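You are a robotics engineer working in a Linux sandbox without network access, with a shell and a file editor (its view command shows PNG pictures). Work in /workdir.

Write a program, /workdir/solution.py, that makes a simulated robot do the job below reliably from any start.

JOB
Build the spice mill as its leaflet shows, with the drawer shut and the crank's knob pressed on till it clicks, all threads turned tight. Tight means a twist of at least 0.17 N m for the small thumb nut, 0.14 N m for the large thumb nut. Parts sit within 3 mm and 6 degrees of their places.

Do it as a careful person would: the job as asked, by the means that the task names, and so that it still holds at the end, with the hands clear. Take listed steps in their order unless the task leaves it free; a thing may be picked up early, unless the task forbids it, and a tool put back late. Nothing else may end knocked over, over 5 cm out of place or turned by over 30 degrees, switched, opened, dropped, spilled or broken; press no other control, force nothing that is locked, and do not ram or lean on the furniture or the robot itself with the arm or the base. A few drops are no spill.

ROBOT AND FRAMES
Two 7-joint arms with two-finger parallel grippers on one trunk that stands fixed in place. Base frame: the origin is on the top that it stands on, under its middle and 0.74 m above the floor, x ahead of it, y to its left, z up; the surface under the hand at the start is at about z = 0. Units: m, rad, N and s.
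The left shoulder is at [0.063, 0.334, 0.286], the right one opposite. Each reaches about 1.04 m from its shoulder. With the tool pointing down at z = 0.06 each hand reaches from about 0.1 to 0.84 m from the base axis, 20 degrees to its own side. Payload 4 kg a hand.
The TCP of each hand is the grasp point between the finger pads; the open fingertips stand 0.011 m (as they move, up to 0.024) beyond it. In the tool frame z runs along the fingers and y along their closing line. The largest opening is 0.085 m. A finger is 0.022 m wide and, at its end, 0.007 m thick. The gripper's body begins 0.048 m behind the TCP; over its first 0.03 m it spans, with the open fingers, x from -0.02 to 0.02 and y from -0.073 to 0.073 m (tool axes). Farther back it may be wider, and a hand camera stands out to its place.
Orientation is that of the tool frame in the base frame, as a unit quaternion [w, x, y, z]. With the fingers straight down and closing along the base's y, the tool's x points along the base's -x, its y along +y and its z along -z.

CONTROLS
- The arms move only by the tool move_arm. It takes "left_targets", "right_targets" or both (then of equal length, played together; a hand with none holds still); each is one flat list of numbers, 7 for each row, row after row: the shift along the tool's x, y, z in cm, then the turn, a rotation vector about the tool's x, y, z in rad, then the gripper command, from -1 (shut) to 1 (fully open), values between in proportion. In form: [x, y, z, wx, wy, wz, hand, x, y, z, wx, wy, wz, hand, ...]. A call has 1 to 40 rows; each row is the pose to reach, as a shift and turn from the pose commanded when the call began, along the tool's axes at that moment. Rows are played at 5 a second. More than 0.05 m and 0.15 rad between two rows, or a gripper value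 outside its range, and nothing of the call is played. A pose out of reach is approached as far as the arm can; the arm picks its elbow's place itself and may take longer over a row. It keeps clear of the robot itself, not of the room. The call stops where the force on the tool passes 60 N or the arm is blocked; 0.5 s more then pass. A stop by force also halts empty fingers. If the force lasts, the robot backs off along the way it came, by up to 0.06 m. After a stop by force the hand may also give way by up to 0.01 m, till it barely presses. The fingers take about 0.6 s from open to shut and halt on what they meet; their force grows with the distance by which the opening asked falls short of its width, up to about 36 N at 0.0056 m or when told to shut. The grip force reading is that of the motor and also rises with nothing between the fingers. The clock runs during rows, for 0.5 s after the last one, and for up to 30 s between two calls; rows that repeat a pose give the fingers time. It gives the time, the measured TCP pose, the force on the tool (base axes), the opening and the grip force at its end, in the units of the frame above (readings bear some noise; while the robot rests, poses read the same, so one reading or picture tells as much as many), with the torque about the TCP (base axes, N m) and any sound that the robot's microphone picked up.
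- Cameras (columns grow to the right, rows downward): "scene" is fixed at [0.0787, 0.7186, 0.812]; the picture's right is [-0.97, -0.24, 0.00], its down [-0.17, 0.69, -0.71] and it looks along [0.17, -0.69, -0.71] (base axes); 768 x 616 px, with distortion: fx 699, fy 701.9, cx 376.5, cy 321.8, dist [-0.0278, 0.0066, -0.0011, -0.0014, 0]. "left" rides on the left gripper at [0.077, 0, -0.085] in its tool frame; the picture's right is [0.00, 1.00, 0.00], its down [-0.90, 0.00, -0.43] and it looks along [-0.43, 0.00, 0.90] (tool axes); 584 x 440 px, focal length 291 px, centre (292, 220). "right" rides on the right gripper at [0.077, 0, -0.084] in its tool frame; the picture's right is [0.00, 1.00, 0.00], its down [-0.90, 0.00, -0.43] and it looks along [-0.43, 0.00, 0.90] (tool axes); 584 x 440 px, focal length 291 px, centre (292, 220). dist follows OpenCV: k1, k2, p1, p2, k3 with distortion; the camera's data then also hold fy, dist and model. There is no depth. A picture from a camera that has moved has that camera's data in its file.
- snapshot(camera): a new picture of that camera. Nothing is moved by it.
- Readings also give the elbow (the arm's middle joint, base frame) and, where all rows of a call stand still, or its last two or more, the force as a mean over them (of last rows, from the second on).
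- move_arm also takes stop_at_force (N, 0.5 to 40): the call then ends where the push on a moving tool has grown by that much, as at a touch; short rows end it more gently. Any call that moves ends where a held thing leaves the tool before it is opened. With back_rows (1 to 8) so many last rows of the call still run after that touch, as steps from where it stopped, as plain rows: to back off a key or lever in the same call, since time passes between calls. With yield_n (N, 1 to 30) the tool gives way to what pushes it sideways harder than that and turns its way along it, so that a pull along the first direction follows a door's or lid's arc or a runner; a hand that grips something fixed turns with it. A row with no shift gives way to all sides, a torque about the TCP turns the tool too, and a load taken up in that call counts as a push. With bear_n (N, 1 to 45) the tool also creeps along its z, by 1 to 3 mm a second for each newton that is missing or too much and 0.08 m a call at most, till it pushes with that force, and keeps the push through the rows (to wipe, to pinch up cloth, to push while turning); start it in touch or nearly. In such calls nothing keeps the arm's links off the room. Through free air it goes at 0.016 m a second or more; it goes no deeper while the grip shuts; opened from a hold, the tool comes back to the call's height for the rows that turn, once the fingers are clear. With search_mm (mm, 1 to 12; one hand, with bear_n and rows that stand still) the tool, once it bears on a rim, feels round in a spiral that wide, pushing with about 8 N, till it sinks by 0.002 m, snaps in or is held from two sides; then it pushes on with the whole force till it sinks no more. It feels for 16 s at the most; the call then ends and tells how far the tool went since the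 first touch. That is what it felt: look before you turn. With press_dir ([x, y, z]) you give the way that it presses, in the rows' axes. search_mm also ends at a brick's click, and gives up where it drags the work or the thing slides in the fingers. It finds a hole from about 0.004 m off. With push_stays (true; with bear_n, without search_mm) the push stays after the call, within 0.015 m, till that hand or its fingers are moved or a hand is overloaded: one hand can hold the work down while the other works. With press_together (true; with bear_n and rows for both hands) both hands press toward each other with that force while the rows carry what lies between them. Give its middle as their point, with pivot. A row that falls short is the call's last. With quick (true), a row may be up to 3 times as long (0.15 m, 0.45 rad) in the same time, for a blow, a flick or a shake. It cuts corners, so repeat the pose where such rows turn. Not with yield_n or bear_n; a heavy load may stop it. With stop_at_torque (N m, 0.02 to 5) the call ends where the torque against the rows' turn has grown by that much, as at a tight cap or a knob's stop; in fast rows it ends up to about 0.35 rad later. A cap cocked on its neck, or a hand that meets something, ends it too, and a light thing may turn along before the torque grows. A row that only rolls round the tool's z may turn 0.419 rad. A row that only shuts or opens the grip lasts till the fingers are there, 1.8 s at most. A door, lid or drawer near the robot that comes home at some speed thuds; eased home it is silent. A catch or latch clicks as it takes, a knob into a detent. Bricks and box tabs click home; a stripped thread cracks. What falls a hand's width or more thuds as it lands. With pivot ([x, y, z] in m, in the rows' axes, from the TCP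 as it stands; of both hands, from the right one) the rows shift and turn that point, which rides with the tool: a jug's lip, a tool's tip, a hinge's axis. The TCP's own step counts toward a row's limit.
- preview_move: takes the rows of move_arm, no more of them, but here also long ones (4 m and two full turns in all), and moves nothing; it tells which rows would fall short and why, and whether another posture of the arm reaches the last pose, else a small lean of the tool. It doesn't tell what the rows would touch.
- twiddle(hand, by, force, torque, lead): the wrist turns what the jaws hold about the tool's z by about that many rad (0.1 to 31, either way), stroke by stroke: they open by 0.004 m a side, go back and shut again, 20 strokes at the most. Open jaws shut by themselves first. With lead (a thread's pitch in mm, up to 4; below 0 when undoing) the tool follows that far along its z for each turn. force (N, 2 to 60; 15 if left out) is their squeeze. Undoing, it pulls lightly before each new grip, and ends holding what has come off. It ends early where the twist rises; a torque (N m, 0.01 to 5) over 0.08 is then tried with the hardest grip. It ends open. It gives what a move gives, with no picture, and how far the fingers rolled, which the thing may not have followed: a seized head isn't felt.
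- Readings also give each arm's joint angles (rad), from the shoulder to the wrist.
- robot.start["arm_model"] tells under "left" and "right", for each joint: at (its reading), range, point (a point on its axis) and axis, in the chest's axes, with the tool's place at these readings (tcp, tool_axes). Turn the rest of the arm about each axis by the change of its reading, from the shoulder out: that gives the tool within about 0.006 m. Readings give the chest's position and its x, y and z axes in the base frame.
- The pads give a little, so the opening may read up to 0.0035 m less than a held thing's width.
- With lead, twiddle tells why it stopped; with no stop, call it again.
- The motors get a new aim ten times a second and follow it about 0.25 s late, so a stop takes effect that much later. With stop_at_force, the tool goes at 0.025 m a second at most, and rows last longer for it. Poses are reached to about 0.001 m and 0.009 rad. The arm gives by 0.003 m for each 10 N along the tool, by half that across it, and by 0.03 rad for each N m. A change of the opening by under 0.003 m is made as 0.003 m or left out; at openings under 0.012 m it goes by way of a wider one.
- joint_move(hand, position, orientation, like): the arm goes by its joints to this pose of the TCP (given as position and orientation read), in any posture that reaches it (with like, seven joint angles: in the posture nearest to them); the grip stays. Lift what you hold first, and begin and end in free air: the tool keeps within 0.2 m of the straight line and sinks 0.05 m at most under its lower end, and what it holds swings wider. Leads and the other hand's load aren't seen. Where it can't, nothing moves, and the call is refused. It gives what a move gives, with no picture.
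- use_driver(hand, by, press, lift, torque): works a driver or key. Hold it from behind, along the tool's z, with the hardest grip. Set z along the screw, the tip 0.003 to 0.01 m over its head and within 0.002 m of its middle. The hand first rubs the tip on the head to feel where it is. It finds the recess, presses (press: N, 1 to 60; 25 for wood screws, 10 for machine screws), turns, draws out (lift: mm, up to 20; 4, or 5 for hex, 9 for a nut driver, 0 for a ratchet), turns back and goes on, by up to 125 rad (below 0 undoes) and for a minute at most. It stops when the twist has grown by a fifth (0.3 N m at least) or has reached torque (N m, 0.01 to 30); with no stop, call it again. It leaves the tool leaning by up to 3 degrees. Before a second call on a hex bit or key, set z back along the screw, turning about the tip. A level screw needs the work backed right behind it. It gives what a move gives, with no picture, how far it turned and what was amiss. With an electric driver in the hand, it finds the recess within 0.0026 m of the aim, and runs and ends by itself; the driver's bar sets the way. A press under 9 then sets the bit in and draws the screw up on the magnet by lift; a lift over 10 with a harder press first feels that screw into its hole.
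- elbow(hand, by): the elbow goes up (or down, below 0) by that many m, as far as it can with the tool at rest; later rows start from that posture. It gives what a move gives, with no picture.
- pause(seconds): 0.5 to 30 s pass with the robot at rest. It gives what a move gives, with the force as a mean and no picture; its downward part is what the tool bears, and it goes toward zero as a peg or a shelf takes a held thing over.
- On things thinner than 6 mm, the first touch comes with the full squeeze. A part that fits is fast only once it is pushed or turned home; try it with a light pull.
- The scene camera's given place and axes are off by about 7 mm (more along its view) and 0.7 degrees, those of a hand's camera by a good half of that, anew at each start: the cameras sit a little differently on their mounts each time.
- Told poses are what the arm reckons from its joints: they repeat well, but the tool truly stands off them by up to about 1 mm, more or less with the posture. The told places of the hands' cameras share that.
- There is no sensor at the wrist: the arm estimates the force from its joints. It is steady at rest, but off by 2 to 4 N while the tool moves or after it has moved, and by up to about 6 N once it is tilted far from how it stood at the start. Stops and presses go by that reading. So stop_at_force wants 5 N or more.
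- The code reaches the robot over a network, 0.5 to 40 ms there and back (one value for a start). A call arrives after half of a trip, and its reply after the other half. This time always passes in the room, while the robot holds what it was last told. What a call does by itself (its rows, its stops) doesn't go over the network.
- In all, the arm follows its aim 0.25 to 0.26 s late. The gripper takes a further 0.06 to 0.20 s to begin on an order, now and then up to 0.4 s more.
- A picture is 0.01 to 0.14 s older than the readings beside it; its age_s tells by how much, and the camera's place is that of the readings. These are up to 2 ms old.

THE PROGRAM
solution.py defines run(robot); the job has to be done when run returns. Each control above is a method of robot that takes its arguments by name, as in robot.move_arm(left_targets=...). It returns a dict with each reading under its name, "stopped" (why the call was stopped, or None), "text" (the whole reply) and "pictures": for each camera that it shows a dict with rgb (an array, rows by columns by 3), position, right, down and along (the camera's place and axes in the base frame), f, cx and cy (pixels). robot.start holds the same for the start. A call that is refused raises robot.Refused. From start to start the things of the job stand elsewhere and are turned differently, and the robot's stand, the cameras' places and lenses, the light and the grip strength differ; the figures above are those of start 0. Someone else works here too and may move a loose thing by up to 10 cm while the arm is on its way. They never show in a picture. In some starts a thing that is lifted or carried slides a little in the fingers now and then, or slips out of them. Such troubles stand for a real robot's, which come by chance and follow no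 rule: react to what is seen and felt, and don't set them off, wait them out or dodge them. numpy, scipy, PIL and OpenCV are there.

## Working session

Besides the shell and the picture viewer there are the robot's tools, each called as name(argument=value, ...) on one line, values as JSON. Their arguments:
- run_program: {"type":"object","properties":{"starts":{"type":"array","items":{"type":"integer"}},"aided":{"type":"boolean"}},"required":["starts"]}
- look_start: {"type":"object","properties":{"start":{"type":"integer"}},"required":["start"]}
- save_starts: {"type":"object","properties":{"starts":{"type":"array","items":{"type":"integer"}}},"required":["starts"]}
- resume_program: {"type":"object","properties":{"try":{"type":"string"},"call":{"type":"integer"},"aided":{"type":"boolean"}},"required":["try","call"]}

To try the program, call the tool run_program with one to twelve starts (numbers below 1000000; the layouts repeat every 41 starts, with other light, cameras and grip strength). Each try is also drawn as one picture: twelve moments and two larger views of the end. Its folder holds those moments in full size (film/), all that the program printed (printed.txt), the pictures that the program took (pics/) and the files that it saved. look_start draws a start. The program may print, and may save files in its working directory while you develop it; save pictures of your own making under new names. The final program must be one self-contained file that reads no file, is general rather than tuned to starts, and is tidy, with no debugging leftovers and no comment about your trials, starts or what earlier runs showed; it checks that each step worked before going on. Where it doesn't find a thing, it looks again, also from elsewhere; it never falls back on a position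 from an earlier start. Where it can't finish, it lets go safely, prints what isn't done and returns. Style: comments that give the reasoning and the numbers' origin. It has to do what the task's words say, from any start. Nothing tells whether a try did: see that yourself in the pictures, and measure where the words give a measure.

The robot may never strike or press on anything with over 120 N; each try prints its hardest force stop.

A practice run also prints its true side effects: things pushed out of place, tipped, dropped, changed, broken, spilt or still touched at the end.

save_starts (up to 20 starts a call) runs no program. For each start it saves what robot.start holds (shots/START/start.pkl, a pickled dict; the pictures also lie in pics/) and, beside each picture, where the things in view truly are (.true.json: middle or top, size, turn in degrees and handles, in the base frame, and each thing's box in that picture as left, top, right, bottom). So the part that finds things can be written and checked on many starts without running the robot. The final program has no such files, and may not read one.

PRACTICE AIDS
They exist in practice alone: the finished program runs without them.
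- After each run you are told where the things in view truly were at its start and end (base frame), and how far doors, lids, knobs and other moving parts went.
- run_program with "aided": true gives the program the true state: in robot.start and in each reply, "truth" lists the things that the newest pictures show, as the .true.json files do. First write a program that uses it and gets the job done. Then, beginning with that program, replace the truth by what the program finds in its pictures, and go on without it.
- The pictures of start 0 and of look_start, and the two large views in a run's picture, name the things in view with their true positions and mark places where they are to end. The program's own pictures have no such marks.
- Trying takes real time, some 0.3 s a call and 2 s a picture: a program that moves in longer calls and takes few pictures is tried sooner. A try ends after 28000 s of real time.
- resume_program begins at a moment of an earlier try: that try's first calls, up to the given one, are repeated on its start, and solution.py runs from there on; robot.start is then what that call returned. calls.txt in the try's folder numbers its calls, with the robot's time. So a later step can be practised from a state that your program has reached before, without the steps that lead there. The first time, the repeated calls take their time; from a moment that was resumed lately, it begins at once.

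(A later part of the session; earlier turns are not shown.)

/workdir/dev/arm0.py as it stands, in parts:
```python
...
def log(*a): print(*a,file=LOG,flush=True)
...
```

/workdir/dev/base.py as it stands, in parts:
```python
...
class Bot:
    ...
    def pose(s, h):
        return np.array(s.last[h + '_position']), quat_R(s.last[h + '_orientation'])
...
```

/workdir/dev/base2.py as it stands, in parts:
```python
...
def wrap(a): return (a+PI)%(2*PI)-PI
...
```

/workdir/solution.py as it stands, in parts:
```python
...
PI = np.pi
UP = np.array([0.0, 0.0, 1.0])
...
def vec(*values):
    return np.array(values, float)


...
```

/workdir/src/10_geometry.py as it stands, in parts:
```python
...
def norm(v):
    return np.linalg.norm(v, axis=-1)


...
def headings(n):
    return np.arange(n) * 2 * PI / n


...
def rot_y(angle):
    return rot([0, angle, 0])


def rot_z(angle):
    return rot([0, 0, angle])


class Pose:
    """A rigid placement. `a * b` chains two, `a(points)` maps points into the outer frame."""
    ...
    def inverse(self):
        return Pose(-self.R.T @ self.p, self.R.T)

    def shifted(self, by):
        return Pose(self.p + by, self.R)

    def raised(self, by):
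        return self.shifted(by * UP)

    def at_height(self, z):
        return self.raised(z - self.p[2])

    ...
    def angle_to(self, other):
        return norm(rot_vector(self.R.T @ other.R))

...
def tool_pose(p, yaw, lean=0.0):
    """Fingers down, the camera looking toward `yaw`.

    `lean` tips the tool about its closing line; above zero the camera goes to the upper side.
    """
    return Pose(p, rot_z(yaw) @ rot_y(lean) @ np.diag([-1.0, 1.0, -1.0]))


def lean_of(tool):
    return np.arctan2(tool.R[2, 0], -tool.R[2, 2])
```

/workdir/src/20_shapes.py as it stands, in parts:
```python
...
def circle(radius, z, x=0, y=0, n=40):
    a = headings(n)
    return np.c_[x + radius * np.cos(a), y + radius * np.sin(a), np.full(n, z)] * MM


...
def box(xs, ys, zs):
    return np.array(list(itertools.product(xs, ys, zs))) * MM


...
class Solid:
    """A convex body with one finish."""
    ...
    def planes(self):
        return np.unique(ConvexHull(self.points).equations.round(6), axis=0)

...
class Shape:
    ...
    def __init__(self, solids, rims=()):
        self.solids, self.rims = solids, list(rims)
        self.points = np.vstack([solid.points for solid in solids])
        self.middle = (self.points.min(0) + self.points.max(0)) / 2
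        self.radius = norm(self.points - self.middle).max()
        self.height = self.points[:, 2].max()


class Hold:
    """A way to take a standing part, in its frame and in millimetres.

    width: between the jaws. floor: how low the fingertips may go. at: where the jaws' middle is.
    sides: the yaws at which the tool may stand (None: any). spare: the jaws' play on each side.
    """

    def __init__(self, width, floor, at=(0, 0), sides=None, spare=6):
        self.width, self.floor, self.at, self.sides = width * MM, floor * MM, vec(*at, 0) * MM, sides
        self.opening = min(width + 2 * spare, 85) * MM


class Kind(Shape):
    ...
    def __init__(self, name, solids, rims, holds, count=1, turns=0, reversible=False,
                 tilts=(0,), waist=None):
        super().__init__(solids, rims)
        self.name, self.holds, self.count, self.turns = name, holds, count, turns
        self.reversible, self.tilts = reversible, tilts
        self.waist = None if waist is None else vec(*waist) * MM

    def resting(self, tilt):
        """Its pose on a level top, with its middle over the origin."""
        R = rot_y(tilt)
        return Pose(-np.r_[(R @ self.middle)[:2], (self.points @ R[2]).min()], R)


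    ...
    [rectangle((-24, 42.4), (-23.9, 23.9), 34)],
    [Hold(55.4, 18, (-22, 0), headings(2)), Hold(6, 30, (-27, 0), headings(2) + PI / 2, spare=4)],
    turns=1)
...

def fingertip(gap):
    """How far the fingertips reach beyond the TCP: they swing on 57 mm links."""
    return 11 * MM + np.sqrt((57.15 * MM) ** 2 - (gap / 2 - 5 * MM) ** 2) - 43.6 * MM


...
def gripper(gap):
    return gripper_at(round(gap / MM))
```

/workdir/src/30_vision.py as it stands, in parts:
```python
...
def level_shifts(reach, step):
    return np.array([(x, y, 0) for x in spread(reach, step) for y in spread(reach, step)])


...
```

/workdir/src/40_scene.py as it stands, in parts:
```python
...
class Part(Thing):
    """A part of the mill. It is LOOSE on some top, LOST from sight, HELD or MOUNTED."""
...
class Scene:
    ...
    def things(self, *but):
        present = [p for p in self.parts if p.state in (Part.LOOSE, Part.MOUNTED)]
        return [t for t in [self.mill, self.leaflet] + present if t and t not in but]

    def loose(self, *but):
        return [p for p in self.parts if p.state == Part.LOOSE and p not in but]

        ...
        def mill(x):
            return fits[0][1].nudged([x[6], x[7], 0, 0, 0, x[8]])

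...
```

```bash
cd /workdir
python3 - <<'E'
import re,numpy as np,glob
P=[]
for f in glob.glob('runs/013_*/log.txt'):
    L=open(f).read().split('\n');seq=[]
    for i,l in enumerate(L):
        if l.startswith('move_arm  ') and ' st None' in l and 'bear' not in l and L[i+1].startswith('   err'):
            e=[float(x) for x in re.findall(r'-?\d+\.?\d*',L[i+1])];seq.append((i,e[:3]))
    for (i,a),(j,b) in zip(seq,seq[1:]):
        if j==i+2 and max(map(abs,a+b))<3: P.append(a+b)
P=np.array(P);print(len(P),P.std(0).round(2),[round(np.corrcoef(P[:,k],P[:,k+3])[0,1],2) for k in range(3)])
E
grep -h '#### \(ins\|seat\)' runs/013_start41/log.txt | cut -c6-80 | paste - - | head -24; grep -h -o "st [a-z][^F]*" runs/013_*/log.txt | sed 's/[0-9.]\+/N/g' | sort | uniq -c; grep -h -A1 '#### press' runs/013_*/log.txt | grep press; tail -c 1500 runs/013_start41/printed.txt
```

```text
223 [0.49 0.47 0.48 0.51 0.47 0.63] [np.float64(-0.21), np.float64(-0.32), np.float64(-0.25)]
ins lburr 0 [  0.7   0.  129.8] False	seat lburr [344.7 -57.6  68.2] True
ins bush 0 [  0.2  -0.1 116. ] False	seat bush [344.5 -57.1  80.2] True
ins uburr 0 [  0.1   0.  116.1] False	seat uburr [344.2 -57.   81. ] True
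ins pillar1 0 [ 0.5 -0.  56.9] False	seat pillar1 [ 344.6 -135.3   66. ] True
ins pillar2 0 [ 0.8 -0.3 56.7] False	seat pillar2 [344.6  20.7  66. ] True
ins ring 0 [  0.2  -0.3 130. ] False	seat ring [343.9 -57.   65.9] True
ins hopper 0 [-0.4  0.2 93.7] False	seat hopper [343.9 -56.2 129.7] True
ins washer1 0 [ 0.2  0.4 11.5] False	seat washer1 [ 344.1 -134.9  110.6] True
ins washer2 0 [ 0.3  0.2 11.9] False	seat washer2 [344.1  21.  110.6] True
ins snut1 0 [ 1.  -0.3  5.6] True	ins lid 0 [-0.  -0.8 52.5] False
seat lid [344.3 -57.1 141.6] True	ins crank 0 [-0.6  0.3 30.2] False
seat crank [343.9 -56.5 182.4] True	ins collar 0 [ 1.3  0.  15.5] False
seat collar [344.6 -56.8 183.5] True	ins lnut 0 [ 1.  -0.2  9.6] True
ins knob 0 [ 0.6 -0.9 17.3] False	seat knob [ 344.8 -143.4  191. ] True
      6 st at the wrist rose to the torque asked for', 'fingers rolled': N, 'strokes': N}
      1 st stopped (right hand): the held thing left the tool; the commanded pose is now the measured one 
     76 st stopped in row N (right hand): the force on the tool changed by as much as was asked; the commanded pose now lies on the row's line, as far along as the tool got 
      2 st stopped in row N (right hand): the held thing left the tool; the commanded pose is now the measured one 
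      6 st the twist at the wrist rose to the torque asked for 
#### press 10 0.2066691428134092 stopped in row 25 (right hand): the force on the tool changed by as much as was asked; the commanded pose now lies on the row's line, as far along as the tool got None
#### press 20 0.20306914281340915 None snap
#### press 35 0.20196914281340916 None None
#### press 10 0.19446914281340916 None None
#### press 20 0.19346914281340916 None None
#### press 35 0.19446914281340916 None None
#### press 10 0.20696914281340917 stopped in row 25 (right hand): the force on the tool changed by as much as was asked; the commanded pose now lies on the row's line, as far along as the tool got None
#### press 20 0.20536914281340918 stopped in row 14 (right hand): the force on the tool changed by as much as was asked; the commanded pose now lies on the row's line, as far along as the tool got snap
#### press 35 0.20356914281340915 None None
```

```bash
cd /workdir && grep -B3 '#### press' runs/013_start123/log.txt | cut -c1-330 | sed 's/(right hand).*got//' ; grep -h '#### \(ins\|seat\) \(knob\|crank\|collar\)' runs/013_start123/log.txt;  grep -h -A3 '#### nut' runs/013_start123/log.txt | grep '####\|truth' | cut -c1-220; cat runs/013_start123/printed.txt | tail -5; head -5 runs/013_start123/calls.txt
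```

```text
   err [0.3 0.1 0.6] [-0.001 -0.004  0.006]
move_arm  {'stop_at_force': 10} t 910.3 p [0.3454, -0.1421, 0.231] st stopped in row 25  F [-0.4, -0.3, 2.3] [-0.11, -0.26, 0.0] gap 0.0 31.1 q [ 0.57  0.17 -0.01  1.94  0.    1.03 -2.15
   err [ 1.4 -0.1 12.7] [-0.001 -0.004  0.003]
#### press 10 0.2066691428134092 stopped in row 25  None
move_arm  {'stop_at_force': 20} t 913.4 p [0.3449, -0.1427, 0.2274] st None F [-0.4, -5.2, 20.8] [-0.24, -0.18, -0.06] gap 0.0 30.7 q [ 0.57  0.17 -0.01  1.95  0.    1.02 -2.15] {'heard': 'snap'}
   err [ 0.9 -0.7  9.1] [ 0.001 -0.007  0.   ]
#### press 20 0.20306914281340915 None snap
move_arm  {'stop_at_force': 35} t 915.9 p [0.3458, -0.1434, 0.2263] st None F [-0.7, -9.4, 37.5] [-0.32, -0.21, -0.04] gap 0.0 30.4 q [ 0.57  0.17 -0.01  1.95  0.    1.01 -2.15] {}
   err [ 1.8 -1.4  8. ] [ 0.001 -0.004 -0.003]
#### press 35 0.20196914281340916 None None
#### ins crank 0 [ 0.2  0.3 29.8] False
#### seat crank [344.3 -56.5 167. ] True
#### ins collar 0 [ 0.5 -0.3 13.6] False
#### seat collar [344.6 -56.6 183.3] True
#### ins knob 0 [-0.   0.1 14.6] False
#### seat knob [ 344.1 -141.8  178.2] False
#### nut snut1 [ 0.3452 -0.1347  0.1205] {'stopped': None, 'fingers rolled': 14.661, 'strokes': 6}
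truth {'name': 'small thumb nut', 'centre': [0.345, -0.135, 0.128], 'size': [0.023, 0.023, 0.014], 'yaw': 55.0, 'tilt': 0, 'foot_top_z': [0.121, 0.135]}
#### nut snut1 [ 0.3448 -0.1346  0.1171] {'stopped': None, 'fingers rolled': 15.708, 'strokes': 6}
truth {'name': 'small thumb nut', 'centre': [0.345, -0.135, 0.126], 'size': [0.023, 0.023, 0.014], 'yaw': -124.0, 'tilt': 0, 'foot_top_z': [0.119, 0.133]}
#### nut snut1 [ 0.3449 -0.1352  0.1174] {'stopped': 'the twist at the wrist rose to the torque asked for', 'fingers rolled': 2.077, 'strokes': 3}
truth {'name': 'small thumb nut', 'centre': [0.345, -0.135, 0.125], 'size': [0.023, 0.023, 0.014], 'yaw': 95.0, 'tilt': 0, 'foot_top_z': [0.118, 0.132]}
#### nut lnut [ 0.3442 -0.0565  0.1962] {'stopped': None, 'fingers rolled': 14.312, 'strokes': 6}
truth {'name': 'large thumb nut', 'centre': [0.345, -0.057, 0.203], 'size': [0.033, 0.033, 0.014], 'yaw': -142.0, 'tilt': 0, 'foot_top_z': [0.196, 0.21]}
#### nut lnut [ 0.344  -0.0565  0.1943] {'stopped': None, 'fingers rolled': 12.566, 'strokes': 5}
truth {'name': 'large thumb nut', 'centre': [0.345, -0.057, 0.2], 'size': [0.033, 0.033, 0.014], 'yaw': -141.0, 'tilt': 0, 'foot_top_z': [0.193, 0.207]}
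#### nut lnut [ 0.3445 -0.0571  0.1941] {'stopped': 'the twist at the wrist rose to the torque asked for', 'fingers rolled': 5.62, 'strokes': 4}
truth {'name': 'large thumb nut', 'centre': [0.345, -0.057, 0.199], 'size': [0.033, 0.033, 0.014], 'yaw': -121.0, 'tilt': 0, 'foot_top_z': [0.192, 0.206]}
1 13.8 s joint_move
2 16.1 s joint_move
3 17.3 s joint_move
4 18.2 s move_arm
5 19.9 s move_arm
```

```bash
cd /workdir && cat > src/50_plan.py <<'E'


# ---------------------------------------------------------------- reach
# The right arm does all the work. Its link lengths are those of robot.start['arm_model'].

SHOULDER = vec(0.06, -0.33, 0.286)
UPPER_ARM, FOREARM, HAND = 0.421, 0.314, 0.31


def posture(tool, shoulder=SHOULDER):
    """The joint angles that reach a pose with the elbow up; None if one is near its end.

    The wrist also has to stay bent and off the shoulder's axis, or its joints would whirl.
    """
    reach = tool.p - HAND * tool.R[:, 2] - shoulder
    out, span = np.hypot(*reach[:2]), norm(reach)
    if not (0.252 < span < 0.72 and out > 0.14):
        return None
    bend = np.arccos((span ** 2 - UPPER_ARM ** 2 - FOREARM ** 2) / (2 * UPPER_ARM * FOREARM))
    swing = np.arctan2(reach[1], reach[0])
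    lift = np.arctan2(out, reach[2]) - np.arctan2(FOREARM * np.sin(bend),
                                                  UPPER_ARM + FOREARM * np.cos(bend))
    wrist = (rot_z(swing) @ rot_y(lift + bend)).T @ tool.R
    twist, tip = -np.arctan2(wrist[1, 2], wrist[0, 2]), np.arccos(np.clip(wrist[2, 2], -1, 1))
    roll = np.arctan2(wrist[2, 1], wrist[2, 0])
    if abs(twist) < 2.2 and 0.2 < tip < 1.95 and abs(roll) < 2.92:
        return vec(swing, lift, 0, bend, twist, tip, roll)
    return None


def reachable(poses):
    return all(posture(tool) is not None for tool in poses)


def glide(a, b, step=0.04, long_way=False):
    """Poses from a to b, a row apart, with the closing line kept level."""
    turn, tip = wrap(b.yaw - a.yaw), lean_of(b) - lean_of(a)
    turn -= long_way * np.copysign(2 * PI, turn)
    n = int(max(norm(b.p - a.p) / step, np.hypot(turn, tip) / 0.13) - 0.01) + 1
    return [tool_pose(a.p + s * (b.p - a.p), a.yaw + s * turn, lean_of(a) + s * tip)
            for s in np.arange(1, n + 1) / n]


def upright(tool):
    return tool_pose(tool.p, tool.yaw)


def hub(scene, tool, hang=0.0):
    """The nearest pose over the table's open middle, where the hand may turn and cross.

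    It is clear of the arms' columns, the leaflet and the counter, and so high that a load which
    hangs `hang` under the TCP passes 4 cm over the finished mill.
    """
    x = np.clip(tool.p[0], 0.28, 0.45)
    side = np.sqrt(0.56 ** 2 - (x - SHOULDER[0]) ** 2)
    y = np.clip(tool.p[1], max(scene.counter + 0.12, SHOULDER[1] - side), SHOULDER[1] + side)
    return Pose((x, y, max(0.29, 0.25 + hang)), tool.R)


def way_up(scene, tool, hang=0.0):
    """Straight up as far as the arm's reach allows, then over to the hub: (rise, slant) or None."""
    top = hub(scene, tool, hang)
    for height in (0.2, 0.14, 0.09, 0.05, 0.02):
        risen = tool.at_height(min(tool.p[2] + height, top.p[2]))
        rise, slant = glide(tool, risen), glide(risen, top)
        if reachable(rise + slant):
            return rise, slant
    return None


# ---------------------------------------------------------------- room to move

NEAR = 12 * MM      # what is farther off than this doesn't count


class Obstacle:
    """A convex body with all that lies under it: a hand clear of that can also come from above."""

    def __init__(self, points, owner=None):
        shadow = np.vstack([points, points * (1, 1, 0) - UP])
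        self.planes, self.owner = Solid(shadow).planes, owner
        self.low, self.high = shadow.min(0) - NEAR, shadow.max(0) + NEAR

    def clearance(self, points):
        points = points[points[:, 2] < self.high[2]]
        points = points[((points > self.low) & (points < self.high)).all(1)]
        return (points @ self.planes[:, :3].T + self.planes[:, 3]).max(1).min(initial=NEAR)


def furniture(scene):
    """The robot's own columns and camera mast, the wall, the counter and what stands on it."""
    wall, counter = scene.wall / MM, scene.counter / MM
    return [circle(50, 700, 60, -330), circle(60, 900, 60, 330), circle(85, 110), circle(50, 900),
            box((wall, 2000), (-2000, 2000), [900]), box((-500, 2000), (-2000, counter), [172]),
            box((-500, 2000), (-2000, counter - 60), [420])]


class Grasp:
    """A pose at which the jaws close on a part, and how the part then sits in the hand."""

    def __init__(self, hold, at, floor, yaw, lean, aside, part_pose):
        # A leaning pad dips one corner. That corner goes to `floor`, and the point `aside` from
        # the tip's middle toward it goes over `at`, so that a low part is still well covered.
        tool = tool_pose((0, 0, 0), yaw, lean)
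        anchor = tool(vec(-np.sign(lean) * aside, 0, fingertip(hold.width)))
        height = floor + (PAD_HALF - aside) * abs(np.sin(lean))
        self.hold, self.tool = hold, tool.shifted(vec(at[0], at[1], height) - anchor)
        self.held = self.tool.inverse() * part_pose


LEANS = (0, 0.25, -0.25, 0.45, -0.45, 0.65, -0.65, 0.8, -0.8)


def grasps(kind, pose):
    """All ways to take a part that rests at `pose`."""
    bottom, axis = pose(kind.points)[:, 2].min(), pose.R[:, 2]
    if axis[2] > 0.9:
        return [Grasp(hold, pose(hold.at), bottom + hold.floor, yaw, lean,
                      min(6, 14 * abs(lean)) * MM, pose)
                for hold in kind.holds for lean in LEANS
                for yaw in (headings(24) if hold.sides is None else pose.yaw + hold.sides)]
    lying, found = axis[2] > -0.9, []
    yaws = np.arctan2(axis[1], axis[0]) + headings(2) if lying else headings(24)
    for reading in [pose] + kind.reversible * [pose * Pose(kind.height * UP, rot_y(PI))]:
        at = reading(kind.waist.at)
        floor = max(bottom + kind.waist.floor, at[2] - PAD_HALF)
        found += [Grasp(kind.waist, at, floor, yaw, lean, min(11 if lying else 6, 14 * abs(lean)) * MM,
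                        reading) for yaw in yaws for lean in LEANS + (0.92, -0.92)]
    return found


class Move:
    """A plan to take a part by `grasp` to the pose `goal`, on a seat or on the table."""

    def __init__(self, part, grasp, goal, seat, cost, blockers):
        self.part, self.grasp, self.goal, self.seat = part, grasp, goal, seat
        self.cost, self.blockers = cost, blockers
        self.way_in = self.way_over = None

    @property
    def tool(self):
        return self.goal * self.grasp.held.inverse()


class Planner:
    """Weighs the ways to move one part among all the other things."""

    BLOCKED = 10    # the cost of a loose part that would have to be put aside first

    def __init__(self, scene, part=None):
        self.scene, self.part, self.known = scene, part, {}
        self.obstacles = [Obstacle(body, thing) for thing in scene.things(part) for body in thing.bodies]
        self.obstacles += [Obstacle(body) for body in furniture(scene)]
        self.obstacles += [Obstacle(stray, 'stray') for stray in scene.strays]
        self.lows, self.highs = np.array([(o.low, o.high) for o in self.obstacles]).transpose(1, 0, 2)
        self.mill = [scene.mill] + [p for p in scene.parts if p.state == Part.MOUNTED]
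        self.loose = scene.loose(part)

    def near(self, points):
        """(owner, clearance) of each obstacle near these points."""
        close = ((self.lows < points.max(0)) & (self.highs > points.min(0))).all(1)
        return [(o.owner, o.clearance(points)) for o in itertools.compress(self.obstacles, close)]

    def judge(self, spares):
        """(cost, loose parts in the way) from (owner, room to spare) pairs."""
        blockers = {owner for owner, spare in spares if spare < 0 and owner in self.loose}
        if any(spare < 0 and owner not in blockers and owner != 'stray' for owner, spare in spares):
            return np.inf, set()
        tightness = max((np.clip(1 - spare / (8 * MM), 0, 2) for _, spare in spares), default=0)
        return tightness + self.BLOCKED * len(blockers), blockers

    def hand_cost(self, tool, gap):
        """What it costs to have the hand here: (cost, loose parts in the way)."""
        key = (gap, *(tool.p / MM).round(), *tool.R.round(2).flat)
        if key not in self.known:
            self.known[key] = np.inf, set()
            joints, hand = posture(tool), gripper(gap)
            body = tool(hand.body)
            if joints is not None and body[:, 2].min() > 8 * MM:
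                # The fingers have to work close to the mill, whose place is known best.
                spares = [(owner, room - 2 * MM * (owner not in self.mill))
                          for owner, room in self.near(tool(hand.fingers))]
                spares += [(owner, room - 3 * MM) for owner, room in self.near(body)]
                cost, blockers = self.judge(spares)
                strain = 2 * max(abs(joints[6]) - 2.6, 0) + 2 * max(0.5 - joints[5], 0)
                self.known[key] = cost + strain + 0.5 * abs(lean_of(tool)), blockers
        return self.known[key]

    def load_cost(self, pose):
        """What it costs to have the part here, leaving out the mill on which it is to go."""
        return self.judge([(owner, room - 2 * MM) for owner, room in self.near(pose(self.part.kind.filling))
                           if owner not in self.mill])

    def clear(self, tools, points):
        """Whether points that ride with the tool pass everything by 6 mm along a path."""
        return all(room > 6 * MM or owner == 'stray'
                   for tool in tools for owner, room in self.near(tool(points)))

    def way_in(self, tool, gap):
        """The poses from an upright hand at the hub down to over `tool`, or None."""
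        out = way_up(self.scene, tool)
        if out:
            rise, slant = out
            path = (rise[-1:] + slant + glide(slant[-1], upright(slant[-1])))[::-1]
            if reachable(path) and self.clear(path[:-2], gripper(gap).points):
                return path
        return None

    def route(self, move):
        """Fill in the move's paths, if there are any."""
        grasp, load = move.grasp, move.grasp.held(self.part.kind.filling)
        hang = max(-(load @ tool.R[2]).min() for tool in (grasp.tool, move.tool))
        ends = [way_up(self.scene, tool, hang) for tool in (grasp.tool, move.tool)]
        move.way_in = self.way_in(grasp.tool, grasp.hold.opening)
        if move.way_in and all(ends):
            (rise, out), (fall, back) = ends
            for long_way in (False, True):
                path = out + glide(out[-1], back[-1], long_way=long_way) + back[-2::-1]
                if reachable(path) and self.clear(path[1:], np.vstack([gripper(grasp.hold.width).points, load])):
                    move.way_over = rise[-1:] + path
                    return True
        return False

    def moves(self, goals, seat=None, pose=None):
        """The moves to one of the (pose, cost) pairs in `goals` that can be made, best first."""
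        part, found = self.part, []
        stages = seat.stages if seat else lambda goal: [goal]
        loads = [self.load_cost(stages(goal)[0]) for goal, _ in goals]
        for grasp in grasps(part.kind, pose or part.pose):
            hold, tool_at = grasp.hold, grasp.held.inverse()
            first = self.hand_cost(grasp.tool, hold.opening)
            if first[0] == np.inf:
                continue
            # A grasp that went wrong is the last to be tried again.
            shunned = 3 * sum(grasp.tool.angle_to(tool) < 0.5 for tool in part.failed)
            for (goal, extra), load in zip(goals, loads):
                tool = goal * tool_at
                if abs(tool.R[2, 1]) > 0.02 or abs(lean_of(tool)) > 1:
                    continue
                if not seat:        # a part that was stood up may have to drop the last bit
                    drop = max(0.0, 1.4 * MM - tool(gripper(hold.width).fingers)[:, 2].min())
                    goal, extra = goal.raised(drop), extra + (drop / (8 * MM) if drop < 15 * MM else np.inf)
                elif not seat.allows(grasp, tool):
                    continue
                costs = [first, load] + [self.hand_cost(at * tool_at, hold.opening) for at in stages(goal)]
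                cost = sum(c for c, _ in costs) + extra + shunned + 0.1 * abs(wrap(tool.yaw - grasp.tool.yaw))
                if cost < np.inf:
                    found.append(Move(part, grasp, goal, seat, cost, set().union(*(b for _, b in costs))))
        return filter(self.route, sorted(found, key=lambda move: move.cost)[:300])

    def to_seat(self, seat, pose=None):
        return next(self.moves([(goal, 0) for goal in seat.goals(self.scene)], seat, pose), None)

    def free_places(self, shun):
        """The roomiest places on the table within easy reach, away from the points `shun`."""
        scene = self.scene
        places = level_shifts(0.36, 0.02) + scene.mill.pose.p
        out = norm((places - SHOULDER)[:, :2])
        places = places[(np.abs(places[:, 0] - 0.36) < 0.16) & (out > 0.27) & (out < 0.6)
                        & (places[:, 1] > scene.counter + 0.1)]
        room = np.min([(places @ o.planes[:, :3].T + o.planes[:, 3]).max(1) for o in self.obstacles], axis=0)
        room = np.minimum(room, norm((places[:, None] - np.array(shun))[..., :2]).min(1) - 0.06)
        found = []
        while len(found) < 3:
            found.append(places[room.argmax()])
            room[norm(places - found[-1]) < 0.08] = -1
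        return found

    def to_table(self, seat, shun):
        """The best move to a free place; best of all one from where the part can go on its seat."""
        kind, lying = self.part.kind, self.part.pose.R[:, 2]
        goals = [(Pose(place, rot_z(yaw)) * kind.resting(tilt), 0.2 * rank + abs(tilt - kind.tilts[0]))
                 for rank, place in enumerate(self.free_places(shun))
                 for tilt in kind.tilts for yaw in headings(12) + self.part.pose.yaw]
        tried = []
        for move in self.moves(goals):
            goal = move.goal
            if not any(norm(goal.p - m.goal.p) < 0.02 and goal.angle_to(m.goal) < 0.1 for m in tried):
                tried.append(move)
                onward = self.to_seat(seat, goal) if seat else move
                if onward and onward.blockers <= move.blockers or len(tried) == 8:
                    return move
        return tried[0] if tried else None
E
python3 - <<'E'
import re
s=open('/workdir/src/20_shapes.py').read()
s=s.replace("""        self.height = self.points[:, 2].max()

""","""        self.height = self.points[:, 2].max()

    @cached_property
    def filling(self):
        \"\"\"Its corners, and points some 6 mm apart all through it.\"\"\"
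        ends = zip(self.points.min(0), self.points.max(0))
        grid = np.array(list(itertools.product(*(np.linspace(a, b, int((b - a) / 0.006) + 2) for a, b in ends))))
        inside = [(grid @ s.planes[:, :3].T + s.planes[:, 3]).max(1) < MM for s in self.solids]
        return np.vstack([self.points, grid[np.any(inside, axis=0)]])

""",1)
s=s.replace("def __init__(self, width, floor, at=(0, 0), sides=None, spare=6):\n        self.width, self.floor, self.at, self.sides = width * MM, floor * MM, vec(*at, 0) * MM, sides","def __init__(self, width, floor, at=(0, 0, 0), sides=None, spare=6):\n        self.width, self.floor, self.at, self.sides = width * MM, floor * MM, vec(*at) * MM, sides")
s=s.replace("self.waist = None if waist is None else vec(*waist) * MM","self.waist = waist and Hold(waist[1], 1.5, (0, 0, waist[0]))")
s=s.replace("Hold(55.4, 18, (-22, 0), headings(2)), Hold(6, 30, (-27, 0), headings(2) + PI / 2, spare=4)","Hold(55.4, 18, (-22, 0, 0), headings(2)),\n     Hold(6, 30, (-27, 0, 0), headings(2) + PI / 2, spare=4)")
s=s.replace("\n\ndef fingertip(gap):","PAD_HALF = 11 * MM      # half a pad's width\n\n\ndef fingertip(gap):")
open('/workdir/src/20_shapes.py','w').write(s)
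E
grep -n "PAD_HALF" -B3 -A3 src/20_shapes.py
```

```text
188-
189-# The light side faces of the wide open pads, in the tool frame: a mark for the hand camera.
190-PAD_SIDES = Shape([Solid(box((10.9, 11), ys, (-25.1, 9))) for ys in ((44.3, 49.4), (-49.4, -44.3))])
191:PAD_HALF = 11 * MM      # half a pad's width
192-
193-
194-def fingertip(gap):
```

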